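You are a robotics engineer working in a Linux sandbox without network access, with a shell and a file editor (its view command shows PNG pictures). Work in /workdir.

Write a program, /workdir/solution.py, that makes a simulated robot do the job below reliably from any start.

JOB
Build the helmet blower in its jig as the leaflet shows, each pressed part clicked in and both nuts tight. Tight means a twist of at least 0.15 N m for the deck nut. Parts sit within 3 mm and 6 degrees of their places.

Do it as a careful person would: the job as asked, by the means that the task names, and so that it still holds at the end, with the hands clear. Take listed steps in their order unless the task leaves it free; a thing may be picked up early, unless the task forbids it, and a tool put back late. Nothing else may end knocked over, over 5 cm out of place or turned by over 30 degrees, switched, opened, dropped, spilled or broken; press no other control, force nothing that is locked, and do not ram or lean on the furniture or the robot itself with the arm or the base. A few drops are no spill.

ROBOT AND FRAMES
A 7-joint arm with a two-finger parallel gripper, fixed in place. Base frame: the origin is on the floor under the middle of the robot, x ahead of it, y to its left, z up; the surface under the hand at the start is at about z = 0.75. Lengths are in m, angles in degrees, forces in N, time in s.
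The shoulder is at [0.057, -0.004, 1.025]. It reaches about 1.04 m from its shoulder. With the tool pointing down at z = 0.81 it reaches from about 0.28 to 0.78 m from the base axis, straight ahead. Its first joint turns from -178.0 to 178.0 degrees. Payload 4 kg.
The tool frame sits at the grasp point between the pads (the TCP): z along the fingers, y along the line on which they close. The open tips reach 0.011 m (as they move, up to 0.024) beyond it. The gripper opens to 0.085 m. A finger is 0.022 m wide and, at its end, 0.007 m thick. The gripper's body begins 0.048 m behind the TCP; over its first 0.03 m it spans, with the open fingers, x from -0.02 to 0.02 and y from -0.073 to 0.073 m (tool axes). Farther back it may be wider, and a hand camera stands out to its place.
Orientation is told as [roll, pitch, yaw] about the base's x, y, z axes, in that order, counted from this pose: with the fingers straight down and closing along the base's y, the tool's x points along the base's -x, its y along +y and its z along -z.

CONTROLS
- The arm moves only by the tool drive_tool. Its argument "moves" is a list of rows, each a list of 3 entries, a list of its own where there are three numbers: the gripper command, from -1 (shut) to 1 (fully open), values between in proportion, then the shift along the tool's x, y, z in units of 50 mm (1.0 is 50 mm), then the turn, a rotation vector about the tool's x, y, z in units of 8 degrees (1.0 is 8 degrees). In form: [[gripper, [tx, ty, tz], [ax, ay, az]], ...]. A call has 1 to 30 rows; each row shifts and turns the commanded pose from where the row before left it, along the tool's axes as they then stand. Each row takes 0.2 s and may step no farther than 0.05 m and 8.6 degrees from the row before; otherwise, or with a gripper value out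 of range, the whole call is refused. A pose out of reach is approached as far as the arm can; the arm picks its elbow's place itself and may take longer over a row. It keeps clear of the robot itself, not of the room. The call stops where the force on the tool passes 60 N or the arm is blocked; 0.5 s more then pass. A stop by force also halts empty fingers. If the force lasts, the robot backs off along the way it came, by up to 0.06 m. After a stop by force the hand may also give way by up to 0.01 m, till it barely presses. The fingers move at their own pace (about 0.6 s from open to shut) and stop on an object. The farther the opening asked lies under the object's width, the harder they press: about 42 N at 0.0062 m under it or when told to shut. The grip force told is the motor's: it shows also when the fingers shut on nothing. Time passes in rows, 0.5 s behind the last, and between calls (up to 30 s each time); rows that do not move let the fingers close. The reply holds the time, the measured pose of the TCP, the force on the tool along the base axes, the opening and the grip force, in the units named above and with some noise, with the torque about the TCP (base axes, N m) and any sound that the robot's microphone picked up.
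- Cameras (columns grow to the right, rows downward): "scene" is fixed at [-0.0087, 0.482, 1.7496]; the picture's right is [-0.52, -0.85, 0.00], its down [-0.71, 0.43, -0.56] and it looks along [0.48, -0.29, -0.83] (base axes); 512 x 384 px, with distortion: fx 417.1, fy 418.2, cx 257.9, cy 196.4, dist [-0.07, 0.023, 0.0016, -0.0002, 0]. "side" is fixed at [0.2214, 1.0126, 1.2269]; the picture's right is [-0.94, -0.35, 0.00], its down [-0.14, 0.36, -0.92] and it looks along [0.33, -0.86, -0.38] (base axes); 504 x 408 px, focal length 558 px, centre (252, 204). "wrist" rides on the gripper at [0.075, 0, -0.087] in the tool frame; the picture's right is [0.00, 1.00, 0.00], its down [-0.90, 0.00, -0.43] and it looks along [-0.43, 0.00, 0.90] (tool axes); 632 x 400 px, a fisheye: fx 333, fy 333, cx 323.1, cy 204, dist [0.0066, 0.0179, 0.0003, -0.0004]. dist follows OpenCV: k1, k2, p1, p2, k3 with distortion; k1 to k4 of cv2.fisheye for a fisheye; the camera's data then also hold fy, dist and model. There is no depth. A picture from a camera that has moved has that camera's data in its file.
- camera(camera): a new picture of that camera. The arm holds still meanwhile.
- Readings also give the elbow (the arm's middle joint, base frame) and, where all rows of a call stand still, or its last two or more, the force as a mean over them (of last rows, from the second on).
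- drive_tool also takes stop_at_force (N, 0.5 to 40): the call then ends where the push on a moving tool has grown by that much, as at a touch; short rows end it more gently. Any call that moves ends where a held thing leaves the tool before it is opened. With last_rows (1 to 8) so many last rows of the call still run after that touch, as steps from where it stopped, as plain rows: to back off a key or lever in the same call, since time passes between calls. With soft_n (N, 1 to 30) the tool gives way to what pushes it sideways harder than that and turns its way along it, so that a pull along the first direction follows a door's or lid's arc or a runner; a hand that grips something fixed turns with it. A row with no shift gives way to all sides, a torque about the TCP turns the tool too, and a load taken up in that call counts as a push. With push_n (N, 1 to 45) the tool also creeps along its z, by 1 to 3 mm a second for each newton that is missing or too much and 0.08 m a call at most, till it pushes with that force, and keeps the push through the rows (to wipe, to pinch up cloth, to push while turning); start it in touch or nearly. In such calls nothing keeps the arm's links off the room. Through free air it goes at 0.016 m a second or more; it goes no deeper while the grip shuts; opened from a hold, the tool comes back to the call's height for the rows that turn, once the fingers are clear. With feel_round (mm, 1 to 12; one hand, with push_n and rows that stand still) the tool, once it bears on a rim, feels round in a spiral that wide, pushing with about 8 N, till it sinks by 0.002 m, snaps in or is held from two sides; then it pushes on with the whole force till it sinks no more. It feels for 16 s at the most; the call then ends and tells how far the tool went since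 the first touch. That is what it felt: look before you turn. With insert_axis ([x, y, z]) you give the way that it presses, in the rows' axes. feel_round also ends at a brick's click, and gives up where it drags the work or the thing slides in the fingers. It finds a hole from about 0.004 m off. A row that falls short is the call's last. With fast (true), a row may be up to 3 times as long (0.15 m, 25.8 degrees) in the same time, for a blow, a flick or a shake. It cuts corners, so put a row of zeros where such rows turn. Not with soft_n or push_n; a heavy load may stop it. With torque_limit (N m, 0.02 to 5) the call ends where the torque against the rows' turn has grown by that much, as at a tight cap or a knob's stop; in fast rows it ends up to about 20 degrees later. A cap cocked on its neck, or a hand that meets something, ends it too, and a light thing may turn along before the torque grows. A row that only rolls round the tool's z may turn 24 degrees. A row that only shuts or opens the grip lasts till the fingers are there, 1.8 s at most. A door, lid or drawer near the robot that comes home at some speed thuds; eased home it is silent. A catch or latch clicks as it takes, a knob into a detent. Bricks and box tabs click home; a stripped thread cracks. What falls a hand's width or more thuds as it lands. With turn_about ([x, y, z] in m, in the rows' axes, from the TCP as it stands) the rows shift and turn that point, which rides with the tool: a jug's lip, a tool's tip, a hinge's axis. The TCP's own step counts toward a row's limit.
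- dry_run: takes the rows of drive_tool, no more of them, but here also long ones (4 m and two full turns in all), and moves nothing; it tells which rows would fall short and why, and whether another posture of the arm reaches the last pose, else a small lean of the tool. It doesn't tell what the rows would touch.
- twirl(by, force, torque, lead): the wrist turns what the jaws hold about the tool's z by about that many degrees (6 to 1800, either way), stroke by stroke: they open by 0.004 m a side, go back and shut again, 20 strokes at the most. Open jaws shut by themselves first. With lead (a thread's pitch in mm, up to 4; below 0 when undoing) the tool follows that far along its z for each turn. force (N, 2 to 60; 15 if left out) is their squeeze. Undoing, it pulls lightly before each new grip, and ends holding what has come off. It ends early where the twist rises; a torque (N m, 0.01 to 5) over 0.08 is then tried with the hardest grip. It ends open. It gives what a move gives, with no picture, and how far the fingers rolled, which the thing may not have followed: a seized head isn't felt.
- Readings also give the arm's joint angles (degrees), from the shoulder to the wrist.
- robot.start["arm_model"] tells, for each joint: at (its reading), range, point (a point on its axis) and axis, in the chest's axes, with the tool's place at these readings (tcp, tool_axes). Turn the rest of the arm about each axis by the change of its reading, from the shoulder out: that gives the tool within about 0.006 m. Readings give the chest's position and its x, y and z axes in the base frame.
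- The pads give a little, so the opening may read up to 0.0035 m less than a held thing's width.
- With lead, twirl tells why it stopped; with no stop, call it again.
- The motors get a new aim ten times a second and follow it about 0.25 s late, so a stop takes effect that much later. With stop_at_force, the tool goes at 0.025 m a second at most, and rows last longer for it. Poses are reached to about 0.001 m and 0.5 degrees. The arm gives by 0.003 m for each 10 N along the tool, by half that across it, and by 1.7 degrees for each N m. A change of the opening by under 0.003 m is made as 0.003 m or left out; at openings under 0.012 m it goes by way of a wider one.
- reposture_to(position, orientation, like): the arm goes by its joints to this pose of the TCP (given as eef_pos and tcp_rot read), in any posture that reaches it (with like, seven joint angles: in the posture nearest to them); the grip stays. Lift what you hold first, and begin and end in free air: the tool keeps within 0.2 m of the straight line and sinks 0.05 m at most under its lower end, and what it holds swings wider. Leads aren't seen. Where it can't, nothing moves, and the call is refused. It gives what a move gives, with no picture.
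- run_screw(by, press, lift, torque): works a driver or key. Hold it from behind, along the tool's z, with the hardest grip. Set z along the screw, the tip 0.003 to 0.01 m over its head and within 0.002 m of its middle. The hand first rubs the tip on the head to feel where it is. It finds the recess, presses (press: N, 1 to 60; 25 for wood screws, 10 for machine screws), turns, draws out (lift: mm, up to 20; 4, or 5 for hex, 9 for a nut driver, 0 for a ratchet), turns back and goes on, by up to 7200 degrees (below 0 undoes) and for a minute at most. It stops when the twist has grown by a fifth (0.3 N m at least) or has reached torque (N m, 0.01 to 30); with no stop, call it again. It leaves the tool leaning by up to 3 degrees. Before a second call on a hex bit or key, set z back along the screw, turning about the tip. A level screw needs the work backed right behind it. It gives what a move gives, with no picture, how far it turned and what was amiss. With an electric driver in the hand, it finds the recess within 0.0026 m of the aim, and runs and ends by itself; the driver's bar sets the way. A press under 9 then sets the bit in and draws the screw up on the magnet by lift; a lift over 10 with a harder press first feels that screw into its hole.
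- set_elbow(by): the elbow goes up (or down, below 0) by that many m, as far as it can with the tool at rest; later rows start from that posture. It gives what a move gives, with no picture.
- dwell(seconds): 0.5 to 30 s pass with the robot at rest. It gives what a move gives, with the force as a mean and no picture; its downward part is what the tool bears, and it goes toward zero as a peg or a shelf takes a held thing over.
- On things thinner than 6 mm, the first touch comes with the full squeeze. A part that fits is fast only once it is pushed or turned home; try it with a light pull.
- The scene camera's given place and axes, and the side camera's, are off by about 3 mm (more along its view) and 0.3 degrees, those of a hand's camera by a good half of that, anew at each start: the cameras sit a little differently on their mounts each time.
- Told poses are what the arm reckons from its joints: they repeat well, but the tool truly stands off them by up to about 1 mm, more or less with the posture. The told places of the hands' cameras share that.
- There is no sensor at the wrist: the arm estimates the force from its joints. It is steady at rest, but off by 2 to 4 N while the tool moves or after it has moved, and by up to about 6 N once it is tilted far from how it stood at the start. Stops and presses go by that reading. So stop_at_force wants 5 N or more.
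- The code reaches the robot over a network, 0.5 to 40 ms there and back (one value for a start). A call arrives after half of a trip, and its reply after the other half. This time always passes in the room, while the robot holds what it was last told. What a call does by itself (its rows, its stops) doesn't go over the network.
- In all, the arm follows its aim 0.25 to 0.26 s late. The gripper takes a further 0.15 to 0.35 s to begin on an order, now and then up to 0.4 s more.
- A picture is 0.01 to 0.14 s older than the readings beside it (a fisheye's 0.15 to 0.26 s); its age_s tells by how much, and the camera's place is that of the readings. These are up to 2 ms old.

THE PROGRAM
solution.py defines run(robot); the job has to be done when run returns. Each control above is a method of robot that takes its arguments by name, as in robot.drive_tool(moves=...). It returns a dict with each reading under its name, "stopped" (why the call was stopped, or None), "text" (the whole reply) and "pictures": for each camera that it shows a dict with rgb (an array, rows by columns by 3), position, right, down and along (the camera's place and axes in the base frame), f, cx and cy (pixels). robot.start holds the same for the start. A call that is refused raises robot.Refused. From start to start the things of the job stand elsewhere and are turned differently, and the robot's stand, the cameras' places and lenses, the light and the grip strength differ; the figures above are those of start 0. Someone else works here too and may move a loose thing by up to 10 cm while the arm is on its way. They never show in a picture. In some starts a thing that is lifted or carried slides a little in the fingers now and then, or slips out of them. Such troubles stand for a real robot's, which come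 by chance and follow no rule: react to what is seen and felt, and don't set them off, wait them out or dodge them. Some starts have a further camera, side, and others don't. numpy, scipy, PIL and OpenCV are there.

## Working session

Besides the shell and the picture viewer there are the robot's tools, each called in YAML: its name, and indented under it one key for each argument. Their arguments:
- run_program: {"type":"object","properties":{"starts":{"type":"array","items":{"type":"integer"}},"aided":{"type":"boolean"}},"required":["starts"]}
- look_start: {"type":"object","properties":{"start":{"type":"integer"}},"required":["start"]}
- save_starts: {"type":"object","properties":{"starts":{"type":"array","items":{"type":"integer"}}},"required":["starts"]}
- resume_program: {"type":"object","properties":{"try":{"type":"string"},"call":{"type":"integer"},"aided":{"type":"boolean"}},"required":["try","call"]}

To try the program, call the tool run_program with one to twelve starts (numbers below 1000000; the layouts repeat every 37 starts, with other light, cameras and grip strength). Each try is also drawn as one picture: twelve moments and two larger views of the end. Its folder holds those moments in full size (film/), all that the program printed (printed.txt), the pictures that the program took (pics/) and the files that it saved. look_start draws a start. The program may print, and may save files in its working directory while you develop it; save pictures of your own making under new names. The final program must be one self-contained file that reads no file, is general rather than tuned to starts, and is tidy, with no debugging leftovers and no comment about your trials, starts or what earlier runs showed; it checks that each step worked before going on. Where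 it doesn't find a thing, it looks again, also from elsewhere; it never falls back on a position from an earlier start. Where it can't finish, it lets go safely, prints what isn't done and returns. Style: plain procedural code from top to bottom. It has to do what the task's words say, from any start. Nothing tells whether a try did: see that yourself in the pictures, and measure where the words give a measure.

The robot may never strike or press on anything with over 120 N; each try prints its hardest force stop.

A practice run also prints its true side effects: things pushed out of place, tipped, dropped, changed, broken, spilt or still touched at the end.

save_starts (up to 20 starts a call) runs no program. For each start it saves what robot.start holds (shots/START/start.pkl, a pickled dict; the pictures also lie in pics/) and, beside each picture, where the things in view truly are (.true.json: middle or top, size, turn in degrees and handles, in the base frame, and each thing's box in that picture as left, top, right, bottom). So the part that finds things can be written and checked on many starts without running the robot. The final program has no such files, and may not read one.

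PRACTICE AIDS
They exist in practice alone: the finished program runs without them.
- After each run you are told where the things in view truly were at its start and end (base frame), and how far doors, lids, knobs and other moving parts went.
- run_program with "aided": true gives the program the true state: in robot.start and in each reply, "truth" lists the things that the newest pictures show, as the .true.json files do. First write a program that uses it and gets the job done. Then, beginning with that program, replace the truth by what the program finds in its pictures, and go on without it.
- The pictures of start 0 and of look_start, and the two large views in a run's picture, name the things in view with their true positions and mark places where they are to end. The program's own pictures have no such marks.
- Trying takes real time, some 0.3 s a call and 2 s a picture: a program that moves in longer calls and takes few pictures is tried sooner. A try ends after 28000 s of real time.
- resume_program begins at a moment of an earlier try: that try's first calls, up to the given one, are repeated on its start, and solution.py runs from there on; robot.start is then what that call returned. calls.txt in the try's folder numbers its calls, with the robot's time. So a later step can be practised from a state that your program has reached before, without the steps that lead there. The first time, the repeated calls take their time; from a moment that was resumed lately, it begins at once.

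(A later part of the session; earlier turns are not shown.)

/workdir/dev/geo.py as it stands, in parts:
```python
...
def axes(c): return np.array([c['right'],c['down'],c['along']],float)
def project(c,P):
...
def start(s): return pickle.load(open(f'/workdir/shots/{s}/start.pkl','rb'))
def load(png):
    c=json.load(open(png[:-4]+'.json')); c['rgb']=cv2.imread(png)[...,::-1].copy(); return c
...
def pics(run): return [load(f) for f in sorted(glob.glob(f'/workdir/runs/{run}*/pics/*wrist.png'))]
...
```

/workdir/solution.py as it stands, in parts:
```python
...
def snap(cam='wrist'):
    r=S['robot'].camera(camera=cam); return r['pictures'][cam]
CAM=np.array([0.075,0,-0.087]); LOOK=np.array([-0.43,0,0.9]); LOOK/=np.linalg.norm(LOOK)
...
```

View /workdir/tmp/a.png

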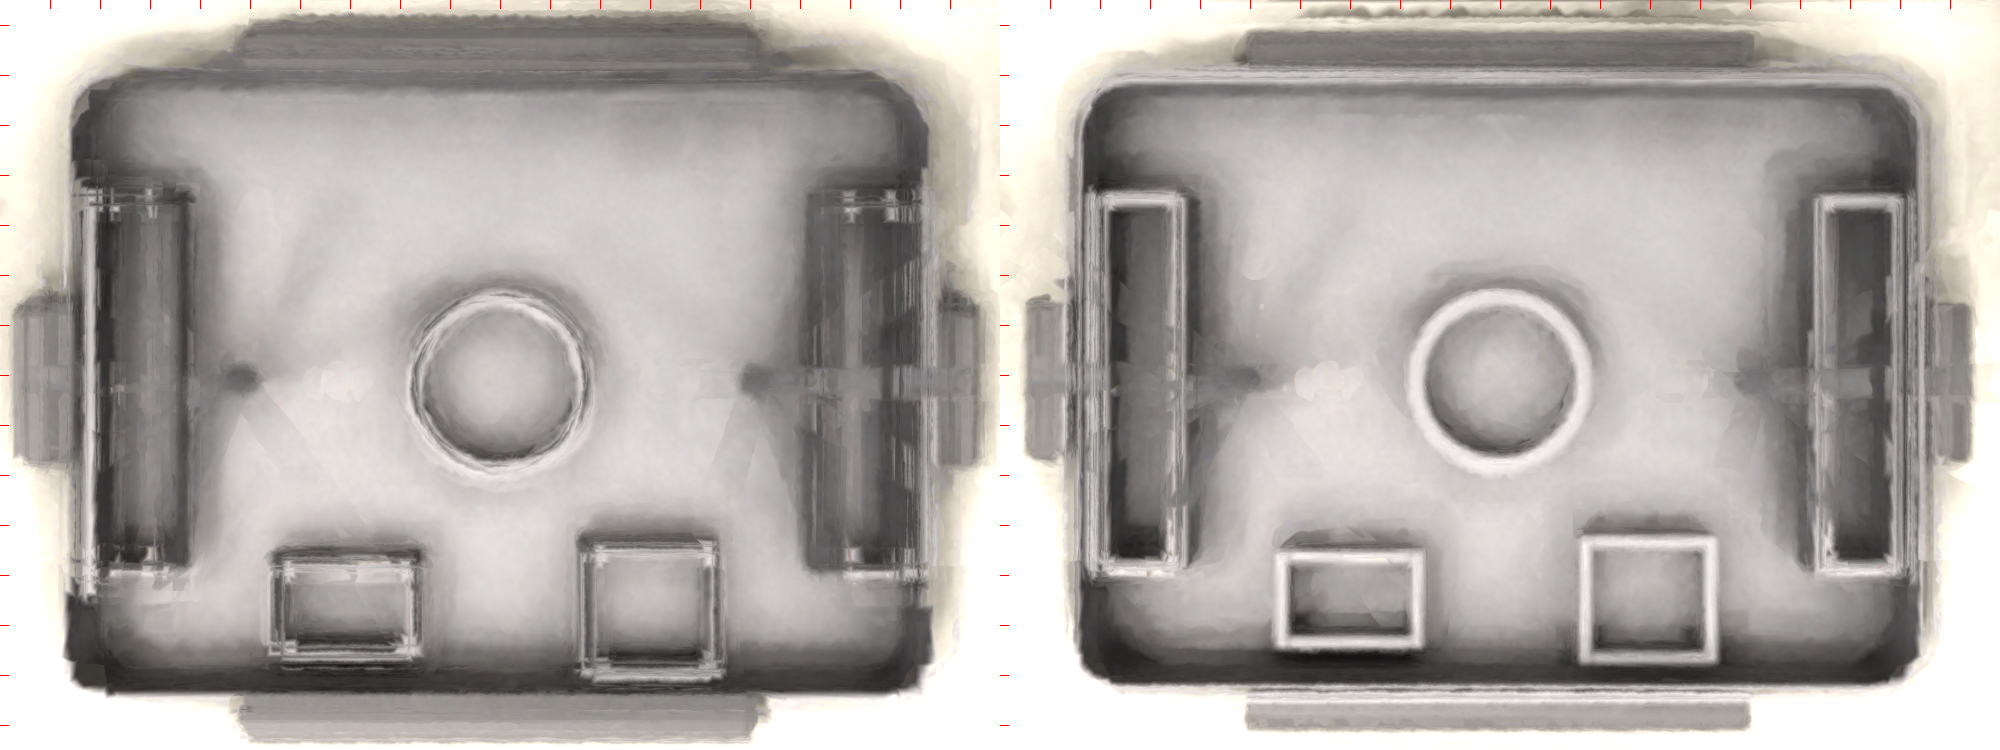

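```bash
cd /workdir; mkdir -p src; cat > src/10_geometry.py <<'E'
import itertools

import cv2
import numpy as np
from scipy.spatial.transform import Rotation

MM = 0.001
UP = np.array([0.0, 0.0, 1.0])


# ---------------------------------------------------------------- poses (4 x 4, base frame, m)

def pose(p=(0, 0, 0), R=None):
    T = np.eye(4)
    T[:3, 3] = p
    if R is not None:
        T[:3, :3] = R
    return T


def shift(x=0.0, y=0.0, z=0.0):
    return pose((x, y, z))


def turn(axis, degrees):
    """A turn about 'x', 'y' or 'z'."""
    T = np.eye(4)
    i, j = {"x": (1, 2), "y": (2, 0), "z": (0, 1)}[axis]
    T[i, i] = T[j, j] = np.cos(np.radians(degrees))
    T[j, i] = np.sin(np.radians(degrees))
    T[i, j] = -T[j, i]
    return T


def twist(v):
    """The pose of a shift (m) and a rotation vector (radians)."""
    return pose(v[:3], Rotation.from_rotvec(v[3:]).as_matrix())


def untwist(T):
    return np.r_[T[:3, 3], Rotation.from_matrix(T[:3, :3]).as_rotvec()]


def inv(T):
    return pose(-T[:3, :3].T @ T[:3, 3], T[:3, :3].T)


def apply(T, points):
    return np.asarray(points) @ T[:3, :3].T + T[:3, 3]


def norm(v):
    return np.sqrt(np.sum(np.square(v), axis=-1))


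def unit(v):
    return v / (norm(v)[..., None] + 1e-12)


def wrap(degrees):
    return (degrees + 180.0) % 360.0 - 180.0


def heading(v):
    return np.degrees(np.arctan2(v[1], v[0]))


def angle_between(a, b):
    return np.degrees(np.arccos(np.clip(np.dot(unit(a), unit(b)), -1, 1)))


# ---------------------------------------------------------------- shapes

def box(dx, dy, z0, z1, at=(0, 0), corner=0.0, wall=0.0):
    """An upright prism with rounded corners, hollow if it has a wall. Sizes are given in mm."""
    return np.array([at[0], at[1], z0, z1, dx / 2, dy / 2, corner, wall]) * MM


def rod(diameter, z0, z1, at=(0, 0), wall=0.0):
    return box(diameter, diameter, z0, z1, at, diameter / 2, wall)


def outline(prism, inset, step):
    """Points round a prism's section, and the outward normals there."""
    x, y, _, _, hx, hy, corner, _ = prism
    r = max(corner - inset, 0.0)
    a, b = hx - inset - r, hy - inset - r
    points, normals = [], []
    for quarter, (sx, sy) in enumerate(((1, 1), (-1, 1), (-1, -1), (1, -1))):
        n = int(np.ceil(r * np.pi / 2 / step)) + 1 if r > 1e-6 else 0
        angles = (quarter + (np.arange(n) + 0.5) / max(n, 1)) * np.pi / 2
        arc = np.c_[np.cos(angles), np.sin(angles)]
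        points.append([x + sx * a, y + sy * b] + r * arc)
        normals.append(arc)
        side = np.array([(0, 1), (-1, 0), (0, -1), (1, 0)][quarter], float)
        half, out = (a, b + r) if quarter % 2 == 0 else (b, a + r)
        n = int(round(2 * half / step))
        along = ((np.arange(n) + 0.5) / max(n, 1) * 2 - 1) * half
        points.append([x, y] + side * out + along[:, None] * [-side[1], side[0]])
        normals.append(np.tile(side, (n, 1)))
    return np.vstack(points), np.vstack(normals)


def section_distance(prism, x, y):
    """Signed distance in the plane from a prism's outer outline."""
    qx = np.abs(x - prism[0]) - prism[4] + prism[6]
    qy = np.abs(y - prism[1]) - prism[5] + prism[6]
    return np.hypot(np.maximum(qx, 0), np.maximum(qy, 0)) + np.minimum(np.maximum(qx, qy), 0) - prism[6]


def distance(solids, points):
    """Signed distance of points from a set of prisms, in the prisms' frame."""
    best = np.full(points.shape[:-1], np.inf)
    for prism in solids:
        d = section_distance(prism, points[..., 0], points[..., 1])
        if prism[7]:
            d = np.abs(d + prism[7] / 2) - prism[7] / 2
        h = np.maximum(prism[2] - points[..., 2], points[..., 2] - prism[3])
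        best = np.minimum(best, np.hypot(np.maximum(d, 0), np.maximum(h, 0)) + np.minimum(np.maximum(d, h), 0))
    return best


def hidden(solids, points, eye, margin=-0.15 * MM):
    """Which points the prisms hide from the eye; all in the prisms' frame."""
    out = np.zeros(len(points), bool)
    if not len(solids) or not len(points):
        return out
    way = eye - points
    way[np.abs(way) < 1e-9] = 1e-9
    s = np.asarray(solids)
    low = np.c_[s[:, 0] - s[:, 4], s[:, 1] - s[:, 5], s[:, 2]] - margin
    high = np.c_[s[:, 0] + s[:, 4], s[:, 1] + s[:, 5], s[:, 3]] + margin
    ta, tb = (low[:, None] - points) / way, (high[:, None] - points) / way
    t0 = np.maximum(np.minimum(ta, tb).max(2), 0)
    t1 = np.minimum(np.maximum(ta, tb).min(2), 1)
    k, i = np.nonzero(t0 < t1)
    t = t0[k, i] + np.linspace(0, 1, 7)[:, None] * (t1[k, i] - t0[k, i])
    d = section_distance(s[k].T, points[i, 0] + t * way[i, 0], points[i, 1] + t * way[i, 1])
    out[i[(d.min(0) < margin) & ((s[k, 7] == 0) | (d.max(0) > -s[k, 7] - margin))]] = True
    return out


def line_samples(a, b, step):
    n = max(1, int(round(norm(b - a) / step)))
    points = a + ((np.arange(n) + 0.5) / n)[:, None] * (b - a)
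    return points, np.tile(unit(b - a), (n, 1))


def shape(drawn, holes=(), lines=(), plain=(), bulk=(), step=2.0):
    """A thing's model. drawn: prisms whose edges show; holes: rims on a face; lines: further edges (mm);
    plain: prisms that hide things but show no edges; bulk: prisms that only the hand has to keep clear of."""
    step *= MM
    edges = [line_samples(np.array(a) * MM, np.array(b) * MM, step) for a, b in lines]
    rims = [(p, 0.0, p[2:4]) for p in drawn] + [(p, p[7], p[2:4]) for p in drawn if p[7]]
    for prism, inset, heights in rims + [(p, 0.0, p[3:4]) for p in holes]:
        xy, n = outline(prism, inset, step)
        for z in heights:
            edges.append((np.c_[xy, np.full(len(xy), z)], np.c_[-n[:, 1], n[:, 0], np.zeros(len(xy))]))
        if prism[6] <= inset and len(heights) == 2:
            for sx, sy in itertools.product((-1, 1), repeat=2):
                c = prism[:2] + [sx * (prism[4] - inset), sy * (prism[5] - inset)]
                edges.append(line_samples(np.r_[c, prism[2]], np.r_[c, prism[3]], step))
    room = list(drawn) + list(plain) + list(bulk)
    skin = []
    for prism in room:
        xy = outline(prism, 0.0, max(4 * MM, prism[4] / 8))[0]
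        for z in np.linspace(prism[2], prism[3], 2 + int((prism[3] - prism[2]) / 0.012)):
            skin.append(np.c_[xy, np.full(len(xy), z)])
    skin = np.vstack(skin)
    middle = (skin.min(0) + skin.max(0)) / 2
    return dict(points=np.vstack([e[0] for e in edges]), tangents=np.vstack([e[1] for e in edges]),
                rounded=[p for p in drawn if p[6] > 0], solids=list(drawn) + list(plain), room=room,
                step=step, skin=skin, middle=middle, reach=norm(skin - middle).max())


def visible_edges(model, eye):
    """The points and tangents of the edges and outlines that an eye sees, in the model's frame."""
    edges = [(model["points"], model["tangents"])]
    for x, y, z0, z1, hx, hy, r, _ in model["rounded"]:
        for sx, sy in itertools.product((-1, 1), repeat=2):
            cx, cy = x + sx * (hx - r), y + sy * (hy - r)
            far = np.hypot(eye[0] - cx, eye[1] - cy)
            if far > r * 1.05:
                for side in (-1, 1):
                    a = np.arctan2(eye[1] - cy, eye[0] - cx) + side * np.arccos(r / far)
                    if np.cos(a) * sx > 0 and np.sin(a) * sy > 0:
                        c = [cx + r * np.cos(a), cy + r * np.sin(a)]
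                        edges.append(line_samples(np.array(c + [z0]), np.array(c + [z1]), model["step"]))
    points, tangents = np.vstack([e[0] for e in edges]), np.vstack([e[1] for e in edges])
    keep = ~hidden(model["solids"], points, eye) & (np.abs((unit(eye - points) * tangents).sum(1)) < 0.97)
    return points[keep], tangents[keep]
E
cat > dev/measure.py <<'E'
# dev tool: joint fit of model dimensions, poses and the hand camera's mount
import sys; sys.path.insert(0,'/workdir/dev')
exec(open('/workdir/src/10_geometry.py').read())
import geo
def camT(c): return pose(c['position'],geo.axes(c).T)
def proj(c,q,k=(0,0,0)):
    r=np.hypot(q[...,0],q[...,1])+1e-12; t=np.arctan2(r,q[...,2]); d=c['dist']; t2=t*t
    s=(c['f']+k[0])*t*(1+t2*(d[0]+t2*(d[1]+t2*(d[2]+t2*d[3]))))/r
    return np.stack([q[...,0]*s+c['cx']+k[1],q[...,1]*s+c['cy']+k[2]],-1)
def prep(c):
    c['img']=cv2.GaussianBlur(np.sqrt(c['rgb'].astype(np.float32))*16,(0,0),0.6); return c
def free(uv):
    u,v=uv[:,0],uv[:,1]; a=np.abs(u-323)
    return (u>8)&(u<624)&(v>8)&(v<392)&~((v>250)&(a>100)&(a<175+(v-250)*1.1))&~((v>350)&(a>85))
def search(c,uv,n,rng):
    s=np.arange(-rng-1,rng+1.01,0.5); t=np.c_[-n[:,1],n[:,0]]
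    prof=0
    for o in (-1,0,1):
        m=(uv[:,None]+s[None,:,None]*n[:,None]+o*t[:,None]).astype(np.float32)
        prof=prof+cv2.remap(c['img'],m[...,0],m[...,1],cv2.INTER_CUBIC)/3
    g=norm(prof[:,2:]-prof[:,:-2]); s=s[1:-1]
    pk=(g[:,1:-1]>=g[:,:-2])&(g[:,1:-1]>g[:,2:]); gg=g[:,1:-1]
    sc=pk*gg/(gg+6)*np.exp(-0.5*(s[1:-1]/(rng*0.7))**2); k=sc.argmax(1); i=np.arange(len(k))
    a,b,d=g[i,k],g[i,k+1],g[i,k+2]
    off=s[k+1]+0.25*(a-d)/np.minimum(a-2*b+d,-1e-6)
    return off,(sc[i,k]>0)*b**2/(b**2+36)
def measure(make,dims,T,cams,fix,freefix=False,freepose=(0,1,2,5),hold=(),rngs=(5,4,3,3,2,2,1.5,1.5),intr=False,draw=None,others=()):
    dims=dict(dims); names=[n for n in dims if n not in hold]; fix=fix.copy(); K=np.zeros(3)
    for rng in rngs:
        M=make(**dims); Ms=[make(**{**dims,n:dims[n]+0.02}) for n in names]; A=[];B=[];W=[];shown=[]
        for c in cams:
            C=camT(c)@fix; rel=inv(C)@T; eye=inv(rel)[:3,3]
            P,Tn=visible_edges(M,eye); uv=proj(c,apply(rel,P),K); ok=free(uv)
            for To,Mo in others: ok&=~hidden(Mo['solids'],apply(inv(To)@T,P),apply(inv(To),C[:3,3]),0.0005)
            P,Tn,uv=P[ok],Tn[ok],uv[ok]
            if len(P)<5: shown.append(uv); continue
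            t=unit(proj(c,apply(rel,P+Tn*1e-4),K)-uv); n=np.c_[-t[:,1],t[:,0]]
            off,w=search(c,uv,n,rng); J=[]
            d=lambda q,k=K:((proj(c,q,k)-uv)*n).sum(1)
            for Mi in Ms:
                from scipy.spatial import cKDTree
                Pi,Ti=visible_edges(Mi,eye); dist,j=cKDTree(np.c_[Pi,Ti*1e-3]).query(np.c_[P,Tn*1e-3])
                J.append(np.where(dist<6e-5,d(apply(rel,Pi[j])),0)/0.02)
            for k in freepose: J.append(d(apply(rel@twist(np.eye(6)[k]*(1e-5 if k<3 else 1e-4)),P))/0.01)
            if freefix:
                for k in range(6): J.append(d(apply(inv(twist(np.eye(6)[k]*(1e-5 if k<3 else 1e-4)))@rel,P))/0.01)
            if intr:
                for k in range(3): J.append(d(apply(rel,P),K+np.eye(3)[k]*0.01)/0.01)
            A.append(np.array(J).T); B.append(off); W.append(w); shown.append(uv)
        A=np.vstack(A);B=np.concatenate(B);W=np.concatenate(W); x=np.zeros(A.shape[1])
        for it in range(4):
            w=W/(1+((B-A@x)/(rng*0.3))**2); H=(A.T*w)@A+np.eye(len(x))*0.5; x=np.linalg.solve(H,(A.T*w)@B)
        for i,nm in enumerate(names): dims[nm]+=x[i]
        i=len(names); v=np.zeros(6); v[list(freepose)]=x[i:i+len(freepose)]; sc=np.r_[[1e-3]*3,[1e-2]*3]; T=T@twist(v*sc); i+=len(freepose)
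        if freefix: fix=fix@twist(x[i:i+6]*sc); i+=6
        if intr: K+=x[i:i+3]
    sd=np.sqrt(np.diag(np.linalg.inv(H)))*0.5
    print('  '+' '.join(f'{n}={dims[n]:.2f}({sd[i]:.2f})' for i,n in enumerate(names)))
    print('  pose',np.round(T[:3,3]*1e3,2),np.round(Rotation.from_matrix(T[:3,:3]).as_euler('xyz',degrees=True),2),'rms %.2f'%np.sqrt((w*(B-A@x)**2).sum()/w.sum()),'n',len(B),'support %.2f'%(w.mean()))
    if freefix: print('  fix',np.round(untwist(fix)*np.r_[[1e3]*3,[57.3]*3],2),K)
    if draw is not None:
        for c,uv in zip(cams,shown):
            if len(uv)<5: continue
            m=(uv.min(0)+uv.max(0))/2; h=max(np.ptp(uv,axis=0))/2+8; z=160/h
            im=cv2.warpAffine(c['rgb'][...,::-1],np.array([[z,0,160-z*m[0]],[0,z,160-z*m[1]]]),(320,320),flags=cv2.INTER_CUBIC)
            im=(255*(im/255.)**0.7).astype(np.uint8)
            for p in (uv-m)*z+160: cv2.circle(im,(int(p[0]*16),int(p[1]*16)),14,(0,255,0),-1,cv2.LINE_AA,4)
            draw.append(im)
    return dims,T,fix
def sheet(ims,cols=6,name='a'):
    ims=list(ims)
    while len(ims)%cols: ims.append(ims[0]*0)
    cv2.imwrite(f'/workdir/tmp/{name}.png',np.vstack([np.hstack(ims[i:i+cols]) for i in range(0,len(ims),cols)]))
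E
cat > dev/m1.py <<'E'
from measure import *
cams=[prep(c) for c in geo.pics('005')[1:12]]
def base(L=170,W=124,H=18,cr=11,wl=3,fl=5,rd=37,rw=3,rh=12,tx=30,ty=-44,tdx=28,tdy=26,th=12,sw=2.5,cx=-30,cy=-44,cdx=30,cdy=20,fx=72,fdx=18,fdy=76,fh=16,sx=50,sd=6,sh=72,jh=12,jy=67.5,jw=10,jl=100,jx=90.5,jl2=32):
    d=[box(L,W,0,H,corner=cr,wall=wl),rod(rd,fl,rh,wall=rw),box(tdx,tdy,fl,th,(tx,ty),wall=sw),box(cdx,cdy,fl,th,(cx,cy),wall=sw)]
    for s in (-1,1): d+=[box(fdx,fdy,fl,fh,(s*fx,0),wall=sw),rod(sd,fl,sh,(s*sx,0)),box(jl,jw,0,jh,(0,s*jy)),box(jw,jl2,0,jh,(s*jx,0))]
    return shape(d,plain=[box(L-1,W-1,0,fl,corner=cr)],step=3)
import inspect
def defaults(f): return {k:float(v.default) for k,v in inspect.signature(f).parameters.items()}
if __name__=='__main__':
    T=pose([0.522,0.07,0.759])@turn('z',-90); D=defaults(base); fix=np.eye(4); dr=[]
    _,T,fix=measure(base,D,T,cams,fix,True,hold=list(D),rngs=(4,3,3,2))
    D,T,fix=measure(base,D,T,cams,fix,True,hold=['L'],rngs=(5,4,3,3,2,2,1.5),draw=dr)
    measure(base,D,T,cams,fix,True,hold=list(D),rngs=(1.5,1.5,1.5),intr=True)
    np.save('/workdir/tmp/fix16.npy',fix); sheet([cv2.resize(d,None,fx=1.5,fy=1.5) for d in dr[:4]],4)
E
cd dev; time python3 m1.py
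```

```text
  
  pose [521.02  70.15 756.69] [  0.     0.   -90.05] rms 0.49 n 15012 support 0.53
  fix [-0.53 -1.22  0.67 -0.01  0.16 -0.04] [0. 0. 0.]
  W=124.20(0.03) H=16.83(0.14) cr=12.51(0.07) wl=3.30(0.01) fl=3.34(0.14) rd=36.96(0.03) rw=3.30(0.02) rh=10.57(0.14) tx=30.00(0.02) ty=-44.06(0.02) tdx=27.86(0.04) tdy=25.89(0.04) th=10.67(0.14) sw=2.56(0.01) cx=-30.01(0.02) cy=-44.12(0.02) cdx=29.67(0.05) cdy=19.88(0.04) fx=70.98(0.02) fdx=17.89(0.02) fdy=75.75(0.04) fh=14.82(0.14) sx=51.97(0.02) sd=5.47(0.03) sh=69.90(0.15) jh=10.38(0.15) jy=65.66(0.03) jw=9.56(0.06) jl=101.46(0.09) jx=90.66(0.03) jl2=31.78(0.08)
  pose [521.03  70.11 757.96] [  0.     0.   -89.97] rms 0.28 n 14588 support 0.66
  fix [-0.77 -1.1   1.72  0.02  0.22 -0.1 ] [0. 0. 0.]
  
  pose [521.03  70.11 757.96] [  0.     0.   -89.99] rms 0.28 n 14581 support 0.66
  fix [-0.8  -1.17  1.9   0.35 -0.1  -0.09] [-0.23493015 -1.86557278 -1.99517759]
real	0m28.131s
user	0m28.438s
sys	0m0.245s
```

```bash
cd /workdir/dev; cat > m2.py <<'E'
from measure import *
from m1 import defaults
all_=[prep(c) for c in geo.pics('004')]; fix=np.load('../tmp/fix16.npy'); dr=[]
def motor(d=30,h=30,sd=4,sh=42): return shape([rod(d,0,h),rod(sd,h,sh)],step=1.5)
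def timer(a=22,b=20,h=44,sd=6,sh=69,x=0,y=0): return shape([box(a,b,0,h),rod(sd,h,sh,(x,y))],step=1.5)
def cutout(a=24,b=14,h=28): return shape([box(a,b,0,h)],step=1.5)
def wheel(d=23,h=14): return shape([rod(d,0,h)],step=1.5)
def heater(d=41,h=30,w=6): return shape([rod(d,0,h,wall=w)],step=1.5)
def duct(d=57,h=90,w=3): return shape([rod(d,0,h,wall=w)])
def guard(d=57,h=14,w=8): return shape([rod(d,0,h,wall=w)])
def fan(d=17,h=22): return shape([rod(d,14,h)],step=1.5)
def filt(a=12,b=70,h=48,sa=18,sb=76,sh=6): return shape([box(a,b,0,h),box(sa,sb,0,sh)])
def prop(d=12,h=72,hd=18,h2=80): return shape([rod(d,0,h),rod(hd,h,h2)],step=1.5)
def nut(d=22,h=12,hd=6): return shape([rod(d,0,h)],holes=[rod(hd,0,h)],step=1.5)
def deck(L=170,W=124,H=45,cr=12,cd=50,cw=4,ch=59,px=70,py=47,pd=7,ph=55,hd=7,sx=52,tx=30,ty=-44,td=7,od=34):
    return shape([box(L,W,0,H,corner=cr),rod(cd,H,ch,wall=cw)]+[rod(pd,H,ph,(a*px,b*py)) for a in(-1,1) for b in(-1,1)],holes=[rod(hd,0,H,(sx,0)),rod(hd,0,H,(-sx,0)),rod(td,0,H,(tx,ty)),rod(od,0,H)])
z=0.7567
for f,p,yaw,idx in ((motor,(.476,-.07),-90,[1,4,8,9,14,15,16,17,7]),(timer,(.476,-.27),-90,[9,10,11,12,13,14,17,18,19]),(cutout,(.476,-.215),-90,[8,9,10,11,12,13,14,16,17,18]),
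   (wheel,(.462,-.347),-90,[10,11,12,13,18,19]),(heater,(.590,-.174),-90,[8,9,10]),(duct,(.561,-.25),-90,[8,9,10,11,12]),(guard,(.561,-.335),-90,[9,10,11,12,13,19,18]),(fan,(.479,-.146),-90,[8,9,10,11]),
   (filt,(.561,-.065),-90,[1,4,8,9,15,16,7]),(prop,(.529,.405),-90,[20,21,23,24,25]),(nut,(.468,.521),-90,[20,21,23,24,25]),(deck,(.502,.286),-26,[20,21,23,24,25])):
    print(f.__name__); T=pose([*p,z-(0.006 if f is nut else 0)])@turn('z',yaw); d=[]
    measure(f,defaults(f),T,[all_[i] for i in idx],fix,freepose=(0,1,5),rngs=(8,6,5,4,3,3,2,2),draw=d); dr+=[d[1],d[-1]]
sheet(dr)
E
time python3 m2.py
```

```text
motor
  d=28.71(0.03) h=28.15(0.03) sd=4.98(0.04) sh=40.85(0.06)
  pose [476.04 -69.86 756.7 ] [  0.   0. -90.] rms 0.48 n 1541 support 0.49
timer
  a=21.17(0.03) b=19.59(0.03) h=39.44(0.04) sd=5.80(0.03) sh=68.29(0.05) x=-0.10(0.02) y=-0.06(0.03)
  pose [ 476.14 -270.09  756.7 ] [  0.     0.   -90.61] rms 0.40 n 1877 support 0.64
cutout
  a=23.26(0.04) b=13.62(0.03) h=27.43(0.04)
  pose [ 476.19 -214.93  756.7 ] [  0.     0.   -89.79] rms 0.43 n 1255 support 0.61
wheel
  d=22.89(0.04) h=10.80(0.08)
  pose [ 462.23 -347.07  756.7 ] [  0.   0. -90.] rms 0.43 n 537 support 0.60
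heater
  d=41.72(0.06) h=30.25(0.08) w=6.28(0.05)
  pose [ 590.29 -174.12  756.7 ] [  0.   0. -90.] rms 0.25 n 404 support 0.77
duct
  d=57.07(0.04) h=89.73(0.03) w=3.28(0.03)
  pose [ 561.44 -249.84  756.7 ] [  0.   0. -90.] rms 0.35 n 905 support 0.67
guard
  d=56.58(0.04) h=18.49(0.05) w=7.13(0.03)
  pose [ 561.28 -334.93  756.7 ] [  0.   0. -90.] rms 0.51 n 1563 support 0.42
fan
  d=18.03(0.06) h=20.32(0.08)
  pose [ 479.01 -144.73  756.7 ] [  0.   0. -90.] rms 0.49 n 298 support 0.47
filt
  a=12.03(0.03) b=70.01(0.10) h=47.40(0.04) sa=17.52(0.05) sb=75.89(0.12) sh=9.14(0.08)
  pose [561.39 -64.94 756.7 ] [  0.     0.   -90.02] rms 0.37 n 1347 support 0.66
prop
  d=13.15(0.05) h=75.48(0.13) hd=17.57(0.07) h2=80.46(0.09)
  pose [528.79 404.9  756.7 ] [  0.   0. -90.] rms 0.41 n 705 support 0.61
nut
  d=21.96(0.06) h=11.83(0.08) hd=5.14(0.13)
  pose [467.78 521.38 750.7 ] [  0.   0. -90.] rms 0.36 n 561 support 0.65
deck
  L=170.42(0.04) W=124.20(0.03) H=43.92(0.02) cr=12.71(0.09) cd=50.00(0.03) cw=4.11(0.02) ch=58.82(0.03) px=70.00(0.03) py=46.92(0.03) pd=6.64(0.04) ph=52.78(0.05) hd=6.16(0.07) sx=52.10(0.05) tx=29.94(0.08) ty=-44.14(0.07) td=6.63(0.10) od=30.94(0.08)
  pose [502.18 286.14 756.7 ] [  0.     0.   -25.46] rms 0.28 n 3848 support 0.73
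real	0m8.797s
user	0m9.519s
sys	0m0.310s
```

View /workdir/tmp/a.png

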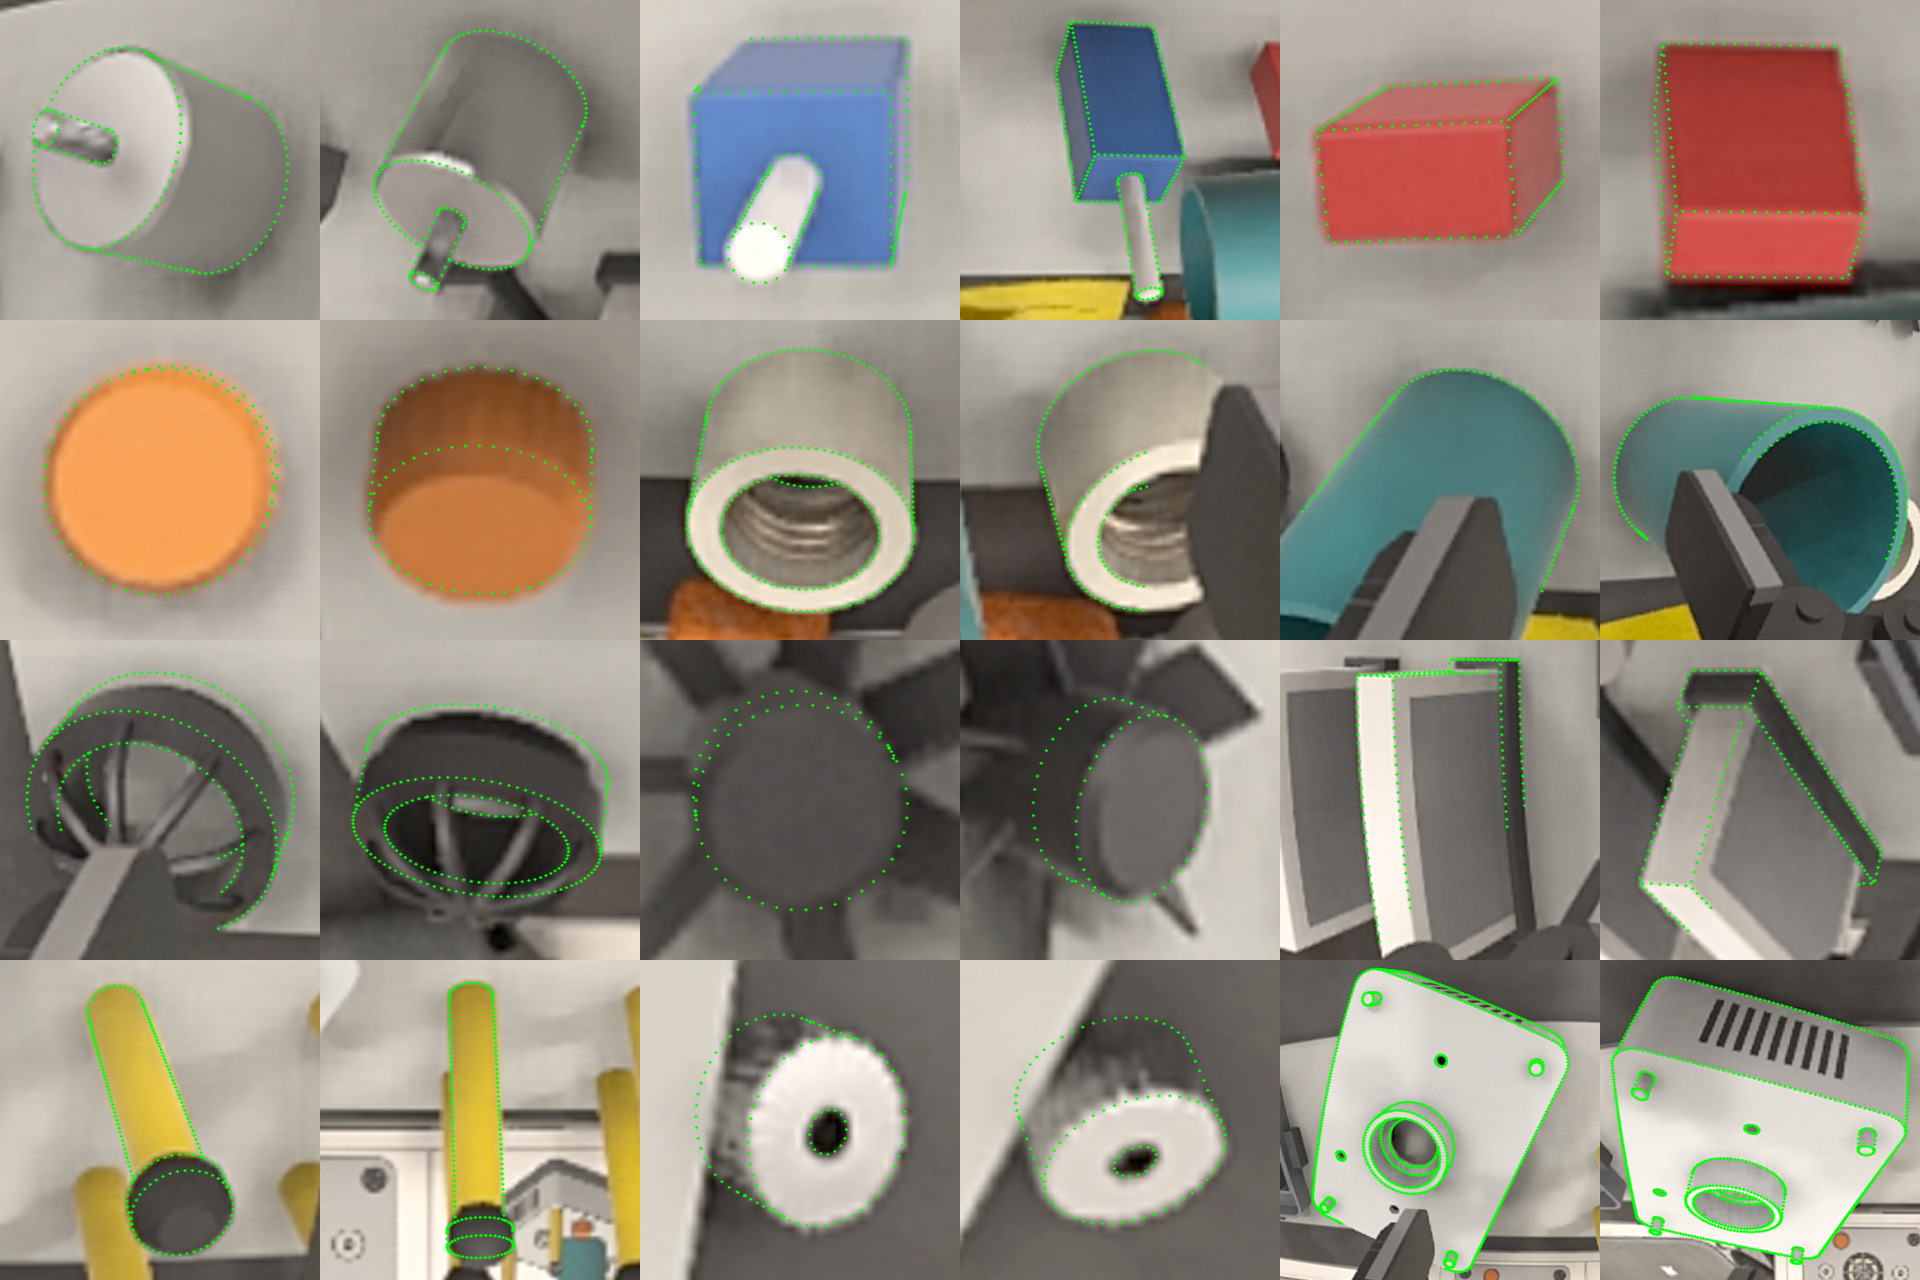

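```bash
cd /workdir
cd dev; cat > jig0.py <<'E'
exec(open('/workdir/src/10_geometry.py').read())
import geo,json,glob,time
def truth(s):
    th={}
    for f in glob.glob(f'/workdir/shots/{s}/pics/*.true.json'):
        for t in json.load(open(f))['things']: th[(t['name'],tuple(t['centre']))]=t
    return list(th.values())
def true_jig(s):
    t=[t for t in truth(s) if t['name']=='fan'][0]
    return pose([*t['centre'][:2],0.756])@turn('z',t['yaw'])@shift(-0.216,0.042,0)
if __name__=='__main__':
    for s in range(37):
        J=true_jig(s); Ji=inv(J); out=[]
        for t in truth(s):
            p=apply(Ji,t['centre']); r=np.hypot(t['centre'][0]-.06,t['centre'][1])
            if r>0.715 or p[1]>0.075: out.append(f"{t['name'].split()[-1]}({p[0]*1e3:.0f},{p[1]*1e3:.0f})r{r*1e3:.0f}")
        print(s,np.round(J[:2,3],3),round(heading(J[:3,0])),' '.join(out))
    ims=[]
    for s in range(37):
        J=true_jig(s); c=geo.start(s)['pictures']['wrist']
        u=np.arange(-0.75,1.0,0.001); v=np.arange(0.45,-0.45,-0.001)
        P=apply(J,np.stack(np.broadcast_arrays(u[None],v[:,None],-0.006),-1)); uv=geo.project(c,P).astype(np.float32)
        im=cv2.remap(c['rgb'],uv[...,0],uv[...,1],cv2.INTER_LINEAR).astype(np.float16)
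        a=np.abs(uv[...,0]-323); bad=(a>312)|(uv[...,1]<2)|(uv[...,1]>396)|((uv[...,1]>250)&(a>95)&(a<185+(uv[...,1]-250)*1.1))|((uv[...,1]>350)&(a>80))
        d=norm(P[...,:2]-c['position'][:2]); d[bad]=9
        if s==0: best=d; out=im
        else: m=d<best; out[m]=im[m]; best=np.minimum(best,d)
    out=(255*(out.astype(float)/255)**0.7).astype(np.uint8)[...,::-1].copy()
    for k in range(-7,10):
        cv2.line(out,(750+100*k,0),(750+100*k,900),(0,0,255),1); cv2.putText(out,str(k*100),(752+100*k,890),0,0.5,(0,255,255))
    for k in range(-4,5):
        cv2.line(out,(0,450-100*k),(1750,450-100*k),(0,0,255),1); cv2.putText(out,str(k*100),(2,447-100*k),0,0.5,(0,255,255))
    cv2.imwrite('../tmp/a.png',out)
E
python3 jig0.py
```

```text
0 [0.522 0.02 ] -90 
1 [ 0.112 -0.599] 48 nut(845,-176)r753
2 [ 0.236 -0.82 ] 106 timer(206,78)r646 nut(489,-685)r718 duct(104,-14)r734 guard(33,90)r817 wheel(114,124)r745
3 [ 0.454 -0.355] -135 nut(-452,54)r756 guard(445,51)r715
4 [ 0.522 -0.08 ] -90 motor(45,147)r622 wheel(422,81)r739
5 [ 0.348 -0.461] -135 duct(321,40)r722 guard(430,13)r774
6 [ 0.622 -0.13 ] -90 duct(320,40)r752 guard(429,31)r815 wheel(438,-91)r738
7 [ 0.454 -0.355] -135 
8 [ 0.489 -0.39 ] -135 guard(406,40)r725 prop(-335,58)r733 prop(-390,8)r721
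9 [ 0.383 -0.425] -135 guard(422,15)r735
10 [ 0.383 -0.496] -135 filter(62,118)r721 ring(221,66)r731 timer(408,-92)r720 duct(282,53)r750 guard(368,18)r773
11 [ 0.522 -0.08 ] -90 
12 [ 0.419 -0.461] -135 duct(321,40)r734 guard(454,42)r815 wheel(384,24)r756
13 [ 0.383 -0.425] -135 guard(446,28)r761
14 [ 0.676 -0.164] -179 timer(187,183)r556 duct(115,84)r561 guard(117,169)r604 wheel(234,150)r499
15 [ 0.419 -0.39 ] -135 
16 [0.522 0.07 ] -90 nut(-448,63)r738
17 [ 0.271 -0.82 ] 117 ring(125,-31)r717 timer(185,172)r733 duct(100,45)r761 guard(74,126)r814 wheel(160,75)r715
18 [ 0.671 -0.358] 175 timer(232,186)r637 guard(104,182)r722 wheel(176,161)r656
19 [ 0.419 -0.461] -135 motor(31,129)r717 duct(321,40)r734 guard(455,9)r790 wheel(451,-59)r738
20 [0.449 0.069] -75 deck(-188,126)r542 nut(-394,225)r715 nut(-361,99)r591 prop(-304,166)r620 prop(-291,214)r659 prop(-357,180)r658
21 [ 0.309 -0.741] 145 duct(145,70)r722 guard(154,184)r804 wheel(249,150)r722
22 [ 0.14  -0.296] -23 deck(356,260)r545 nut(367,458)r596 nut(436,454)r660 prop(446,376)r649 prop(492,358)r691 prop(466,427)r680
23 [ 0.383 -0.496] -135 filter(119,82)r704 ring(240,40)r717 timer(377,56)r808 duct(321,40)r761 guard(451,24)r832 wheel(444,-67)r763
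24 [ 0.383 -0.496] -135 ring(240,40)r717 duct(321,40)r761 guard(406,40)r814 wheel(454,-72)r768
25 [ 0.522 -0.08 ] -90 guard(455,30)r727
26 [ 0.122 -0.354] -44 filter(380,186)r670 deck(270,384)r586 nut(237,526)r614 nut(247,619)r674 guard(322,-226)r752 prop(303,514)r666 prop(353,513)r710 prop(303,569)r693
27 [0.522 0.02 ] -90 
28 [0.522 0.02 ] -90 
29 [ 0.172 -0.355] -62 filter(332,-129)r725 deck(69,293)r490 motor(328,185)r703 nut(208,336)r633 nut(248,263)r644 duct(349,-184)r757 guard(350,-316)r812 prop(134,443)r625 prop(182,458)r672 prop(118,496)r646
30 [ 0.454 -0.425] -135 motor(-56,119)r699 timer(374,75)r764 nut(-451,31)r746
31 [ 0.383 -0.425] -135 guard(406,40)r743 wheel(445,-35)r715
32 [ 0.383 -0.425] -135 filter(-33,119)r650 cutout(86,98)r647 guard(438,51)r773
33 [ 0.454 -0.355] -135 cutout(94,93)r626
34 [ 0.454 -0.425] -135 nut(-113,76)r662 guard(456,56)r795
35 [ 0.522 -0.03 ] -90 
36 [ 0.347 -0.487] 68 deck(613,81)r456 nut(818,188)r541 nut(824,236)r525 prop(756,108)r535 prop(807,129)r563
```

View /workdir/tmp/a.png

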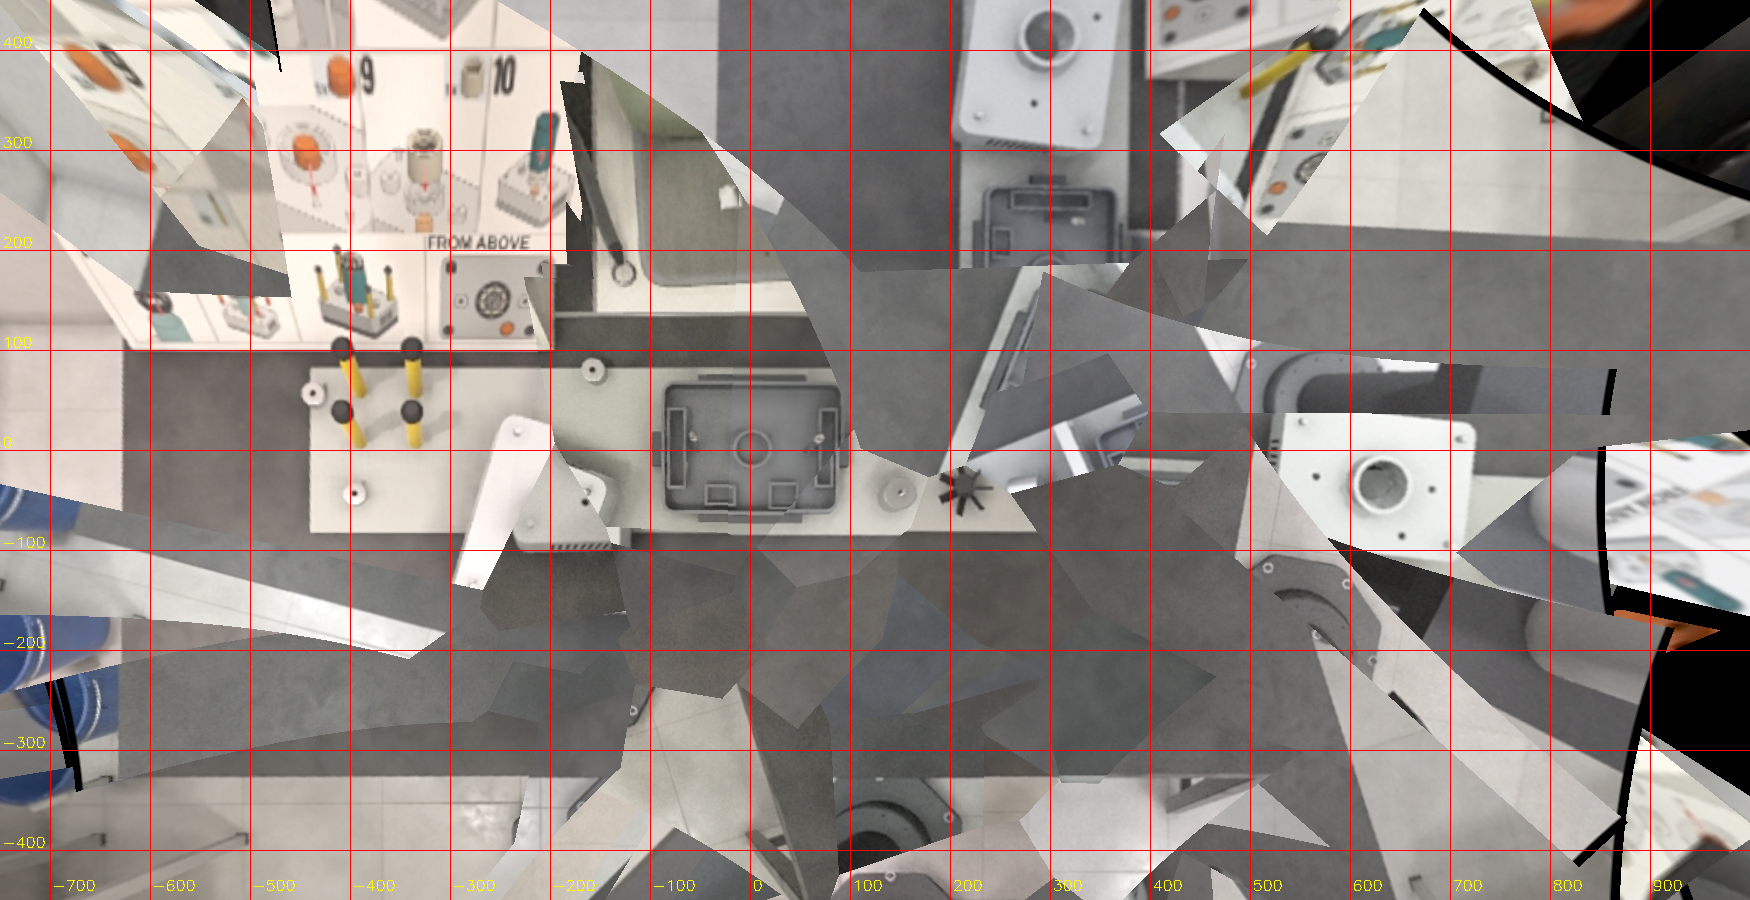

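```bash
cd /workdir/dev; python3 - <<'E'
s=open('jig0.py').read()
s=s.replace("""    t=[t for t in truth(s) if t['name']=='fan'][0]
    return pose([*t['centre'][:2],0.756])@turn('z',t['yaw'])@shift(-0.216,0.042,0)""","""    l=[t for t in truth(s) if t['name']=='liner prop']; c=np.mean([t['centre'] for t in l],0)
    return pose([*c[:2],0.756])@turn('z',l[0]['yaw'])@shift(0.35333,-0.02467,0)""")
open('jig0.py','w').write(s)
E
python3 jig0.py | cut -c1-170
```

```text
0 [0.522 0.02 ] -90 
1 [ 0.454 -0.355] -135 motor(84,114)r646 nut(-438,62)r753
2 [ 0.419 -0.461] -135 cutout(12,96)r681 nut(-454,29)r718 duct(320,40)r734 guard(446,52)r817 wheel(436,-34)r745
3 [ 0.454 -0.355] -135 nut(-452,54)r756 guard(445,52)r715
4 [ 0.522 -0.08 ] -90 motor(45,147)r622 wheel(422,81)r739
5 [ 0.348 -0.461] -135 duct(320,40)r722 guard(429,14)r774
6 [ 0.622 -0.13 ] -90 duct(320,40)r752 guard(429,31)r815 wheel(438,-91)r738
7 [ 0.454 -0.355] -135 
8 [ 0.489 -0.39 ] -135 guard(405,40)r725 prop(-335,58)r733 prop(-390,8)r721
9 [ 0.383 -0.426] -135 guard(421,15)r735
10 [ 0.383 -0.496] -135 filter(62,118)r721 ring(221,66)r731 timer(408,-92)r720 duct(282,53)r750 guard(368,18)r773
11 [ 0.522 -0.08 ] -90 
12 [ 0.419 -0.461] -135 duct(320,40)r734 guard(454,43)r815 wheel(383,24)r756
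13 [ 0.383 -0.426] -135 guard(445,27)r761
14 [0.522 0.07 ] -90 
15 [ 0.419 -0.39 ] -135 
16 [0.522 0.07 ] -90 nut(-448,63)r738
17 [ 0.383 -0.496] -135 ring(240,40)r717 timer(415,-80)r733 duct(321,40)r761 guard(405,40)r814
18 [ 0.522 -0.08 ] -90 guard(450,29)r722
19 [ 0.419 -0.461] -135 motor(30,130)r717 duct(320,40)r734 guard(454,9)r790 wheel(450,-59)r738
20 [0.522 0.07 ] -90 
21 [ 0.348 -0.461] -135 nut(-127,94)r624 duct(320,40)r722 guard(434,51)r804 wheel(416,-49)r722
22 [ 0.454 -0.355] -135 motor(2,134)r664
23 [ 0.383 -0.496] -135 filter(119,82)r704 ring(240,40)r717 timer(377,56)r808 duct(321,40)r761 guard(451,24)r832 wheel(444,-67)r763
24 [ 0.383 -0.496] -135 ring(240,40)r717 duct(321,40)r761 guard(405,40)r814 wheel(454,-72)r768
25 [ 0.522 -0.08 ] -90 guard(455,30)r727
26 [ 0.454 -0.425] -135 filter(-8,91)r670 guard(405,40)r752
27 [0.522 0.02 ] -90 nut(-151,75)r564
28 [0.522 0.02 ] -90 
29 [ 0.383 -0.496] -135 filter(270,30)r725 motor(-32,118)r703 duct(328,30)r757 guard(454,-7)r812
30 [ 0.454 -0.425] -135 motor(-56,119)r699 timer(373,75)r764 nut(-451,31)r746
31 [ 0.383 -0.425] -135 guard(405,40)r743 wheel(445,-35)r715
32 [ 0.383 -0.425] -135 filter(-33,119)r650 cutout(86,98)r647 guard(438,51)r773
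33 [ 0.454 -0.355] -135 cutout(93,93)r626
34 [ 0.454 -0.425] -135 nut(-113,76)r662 guard(455,56)r795
35 [ 0.522 -0.03 ] -90 
36 [ 0.522 -0.08 ] -90 
```

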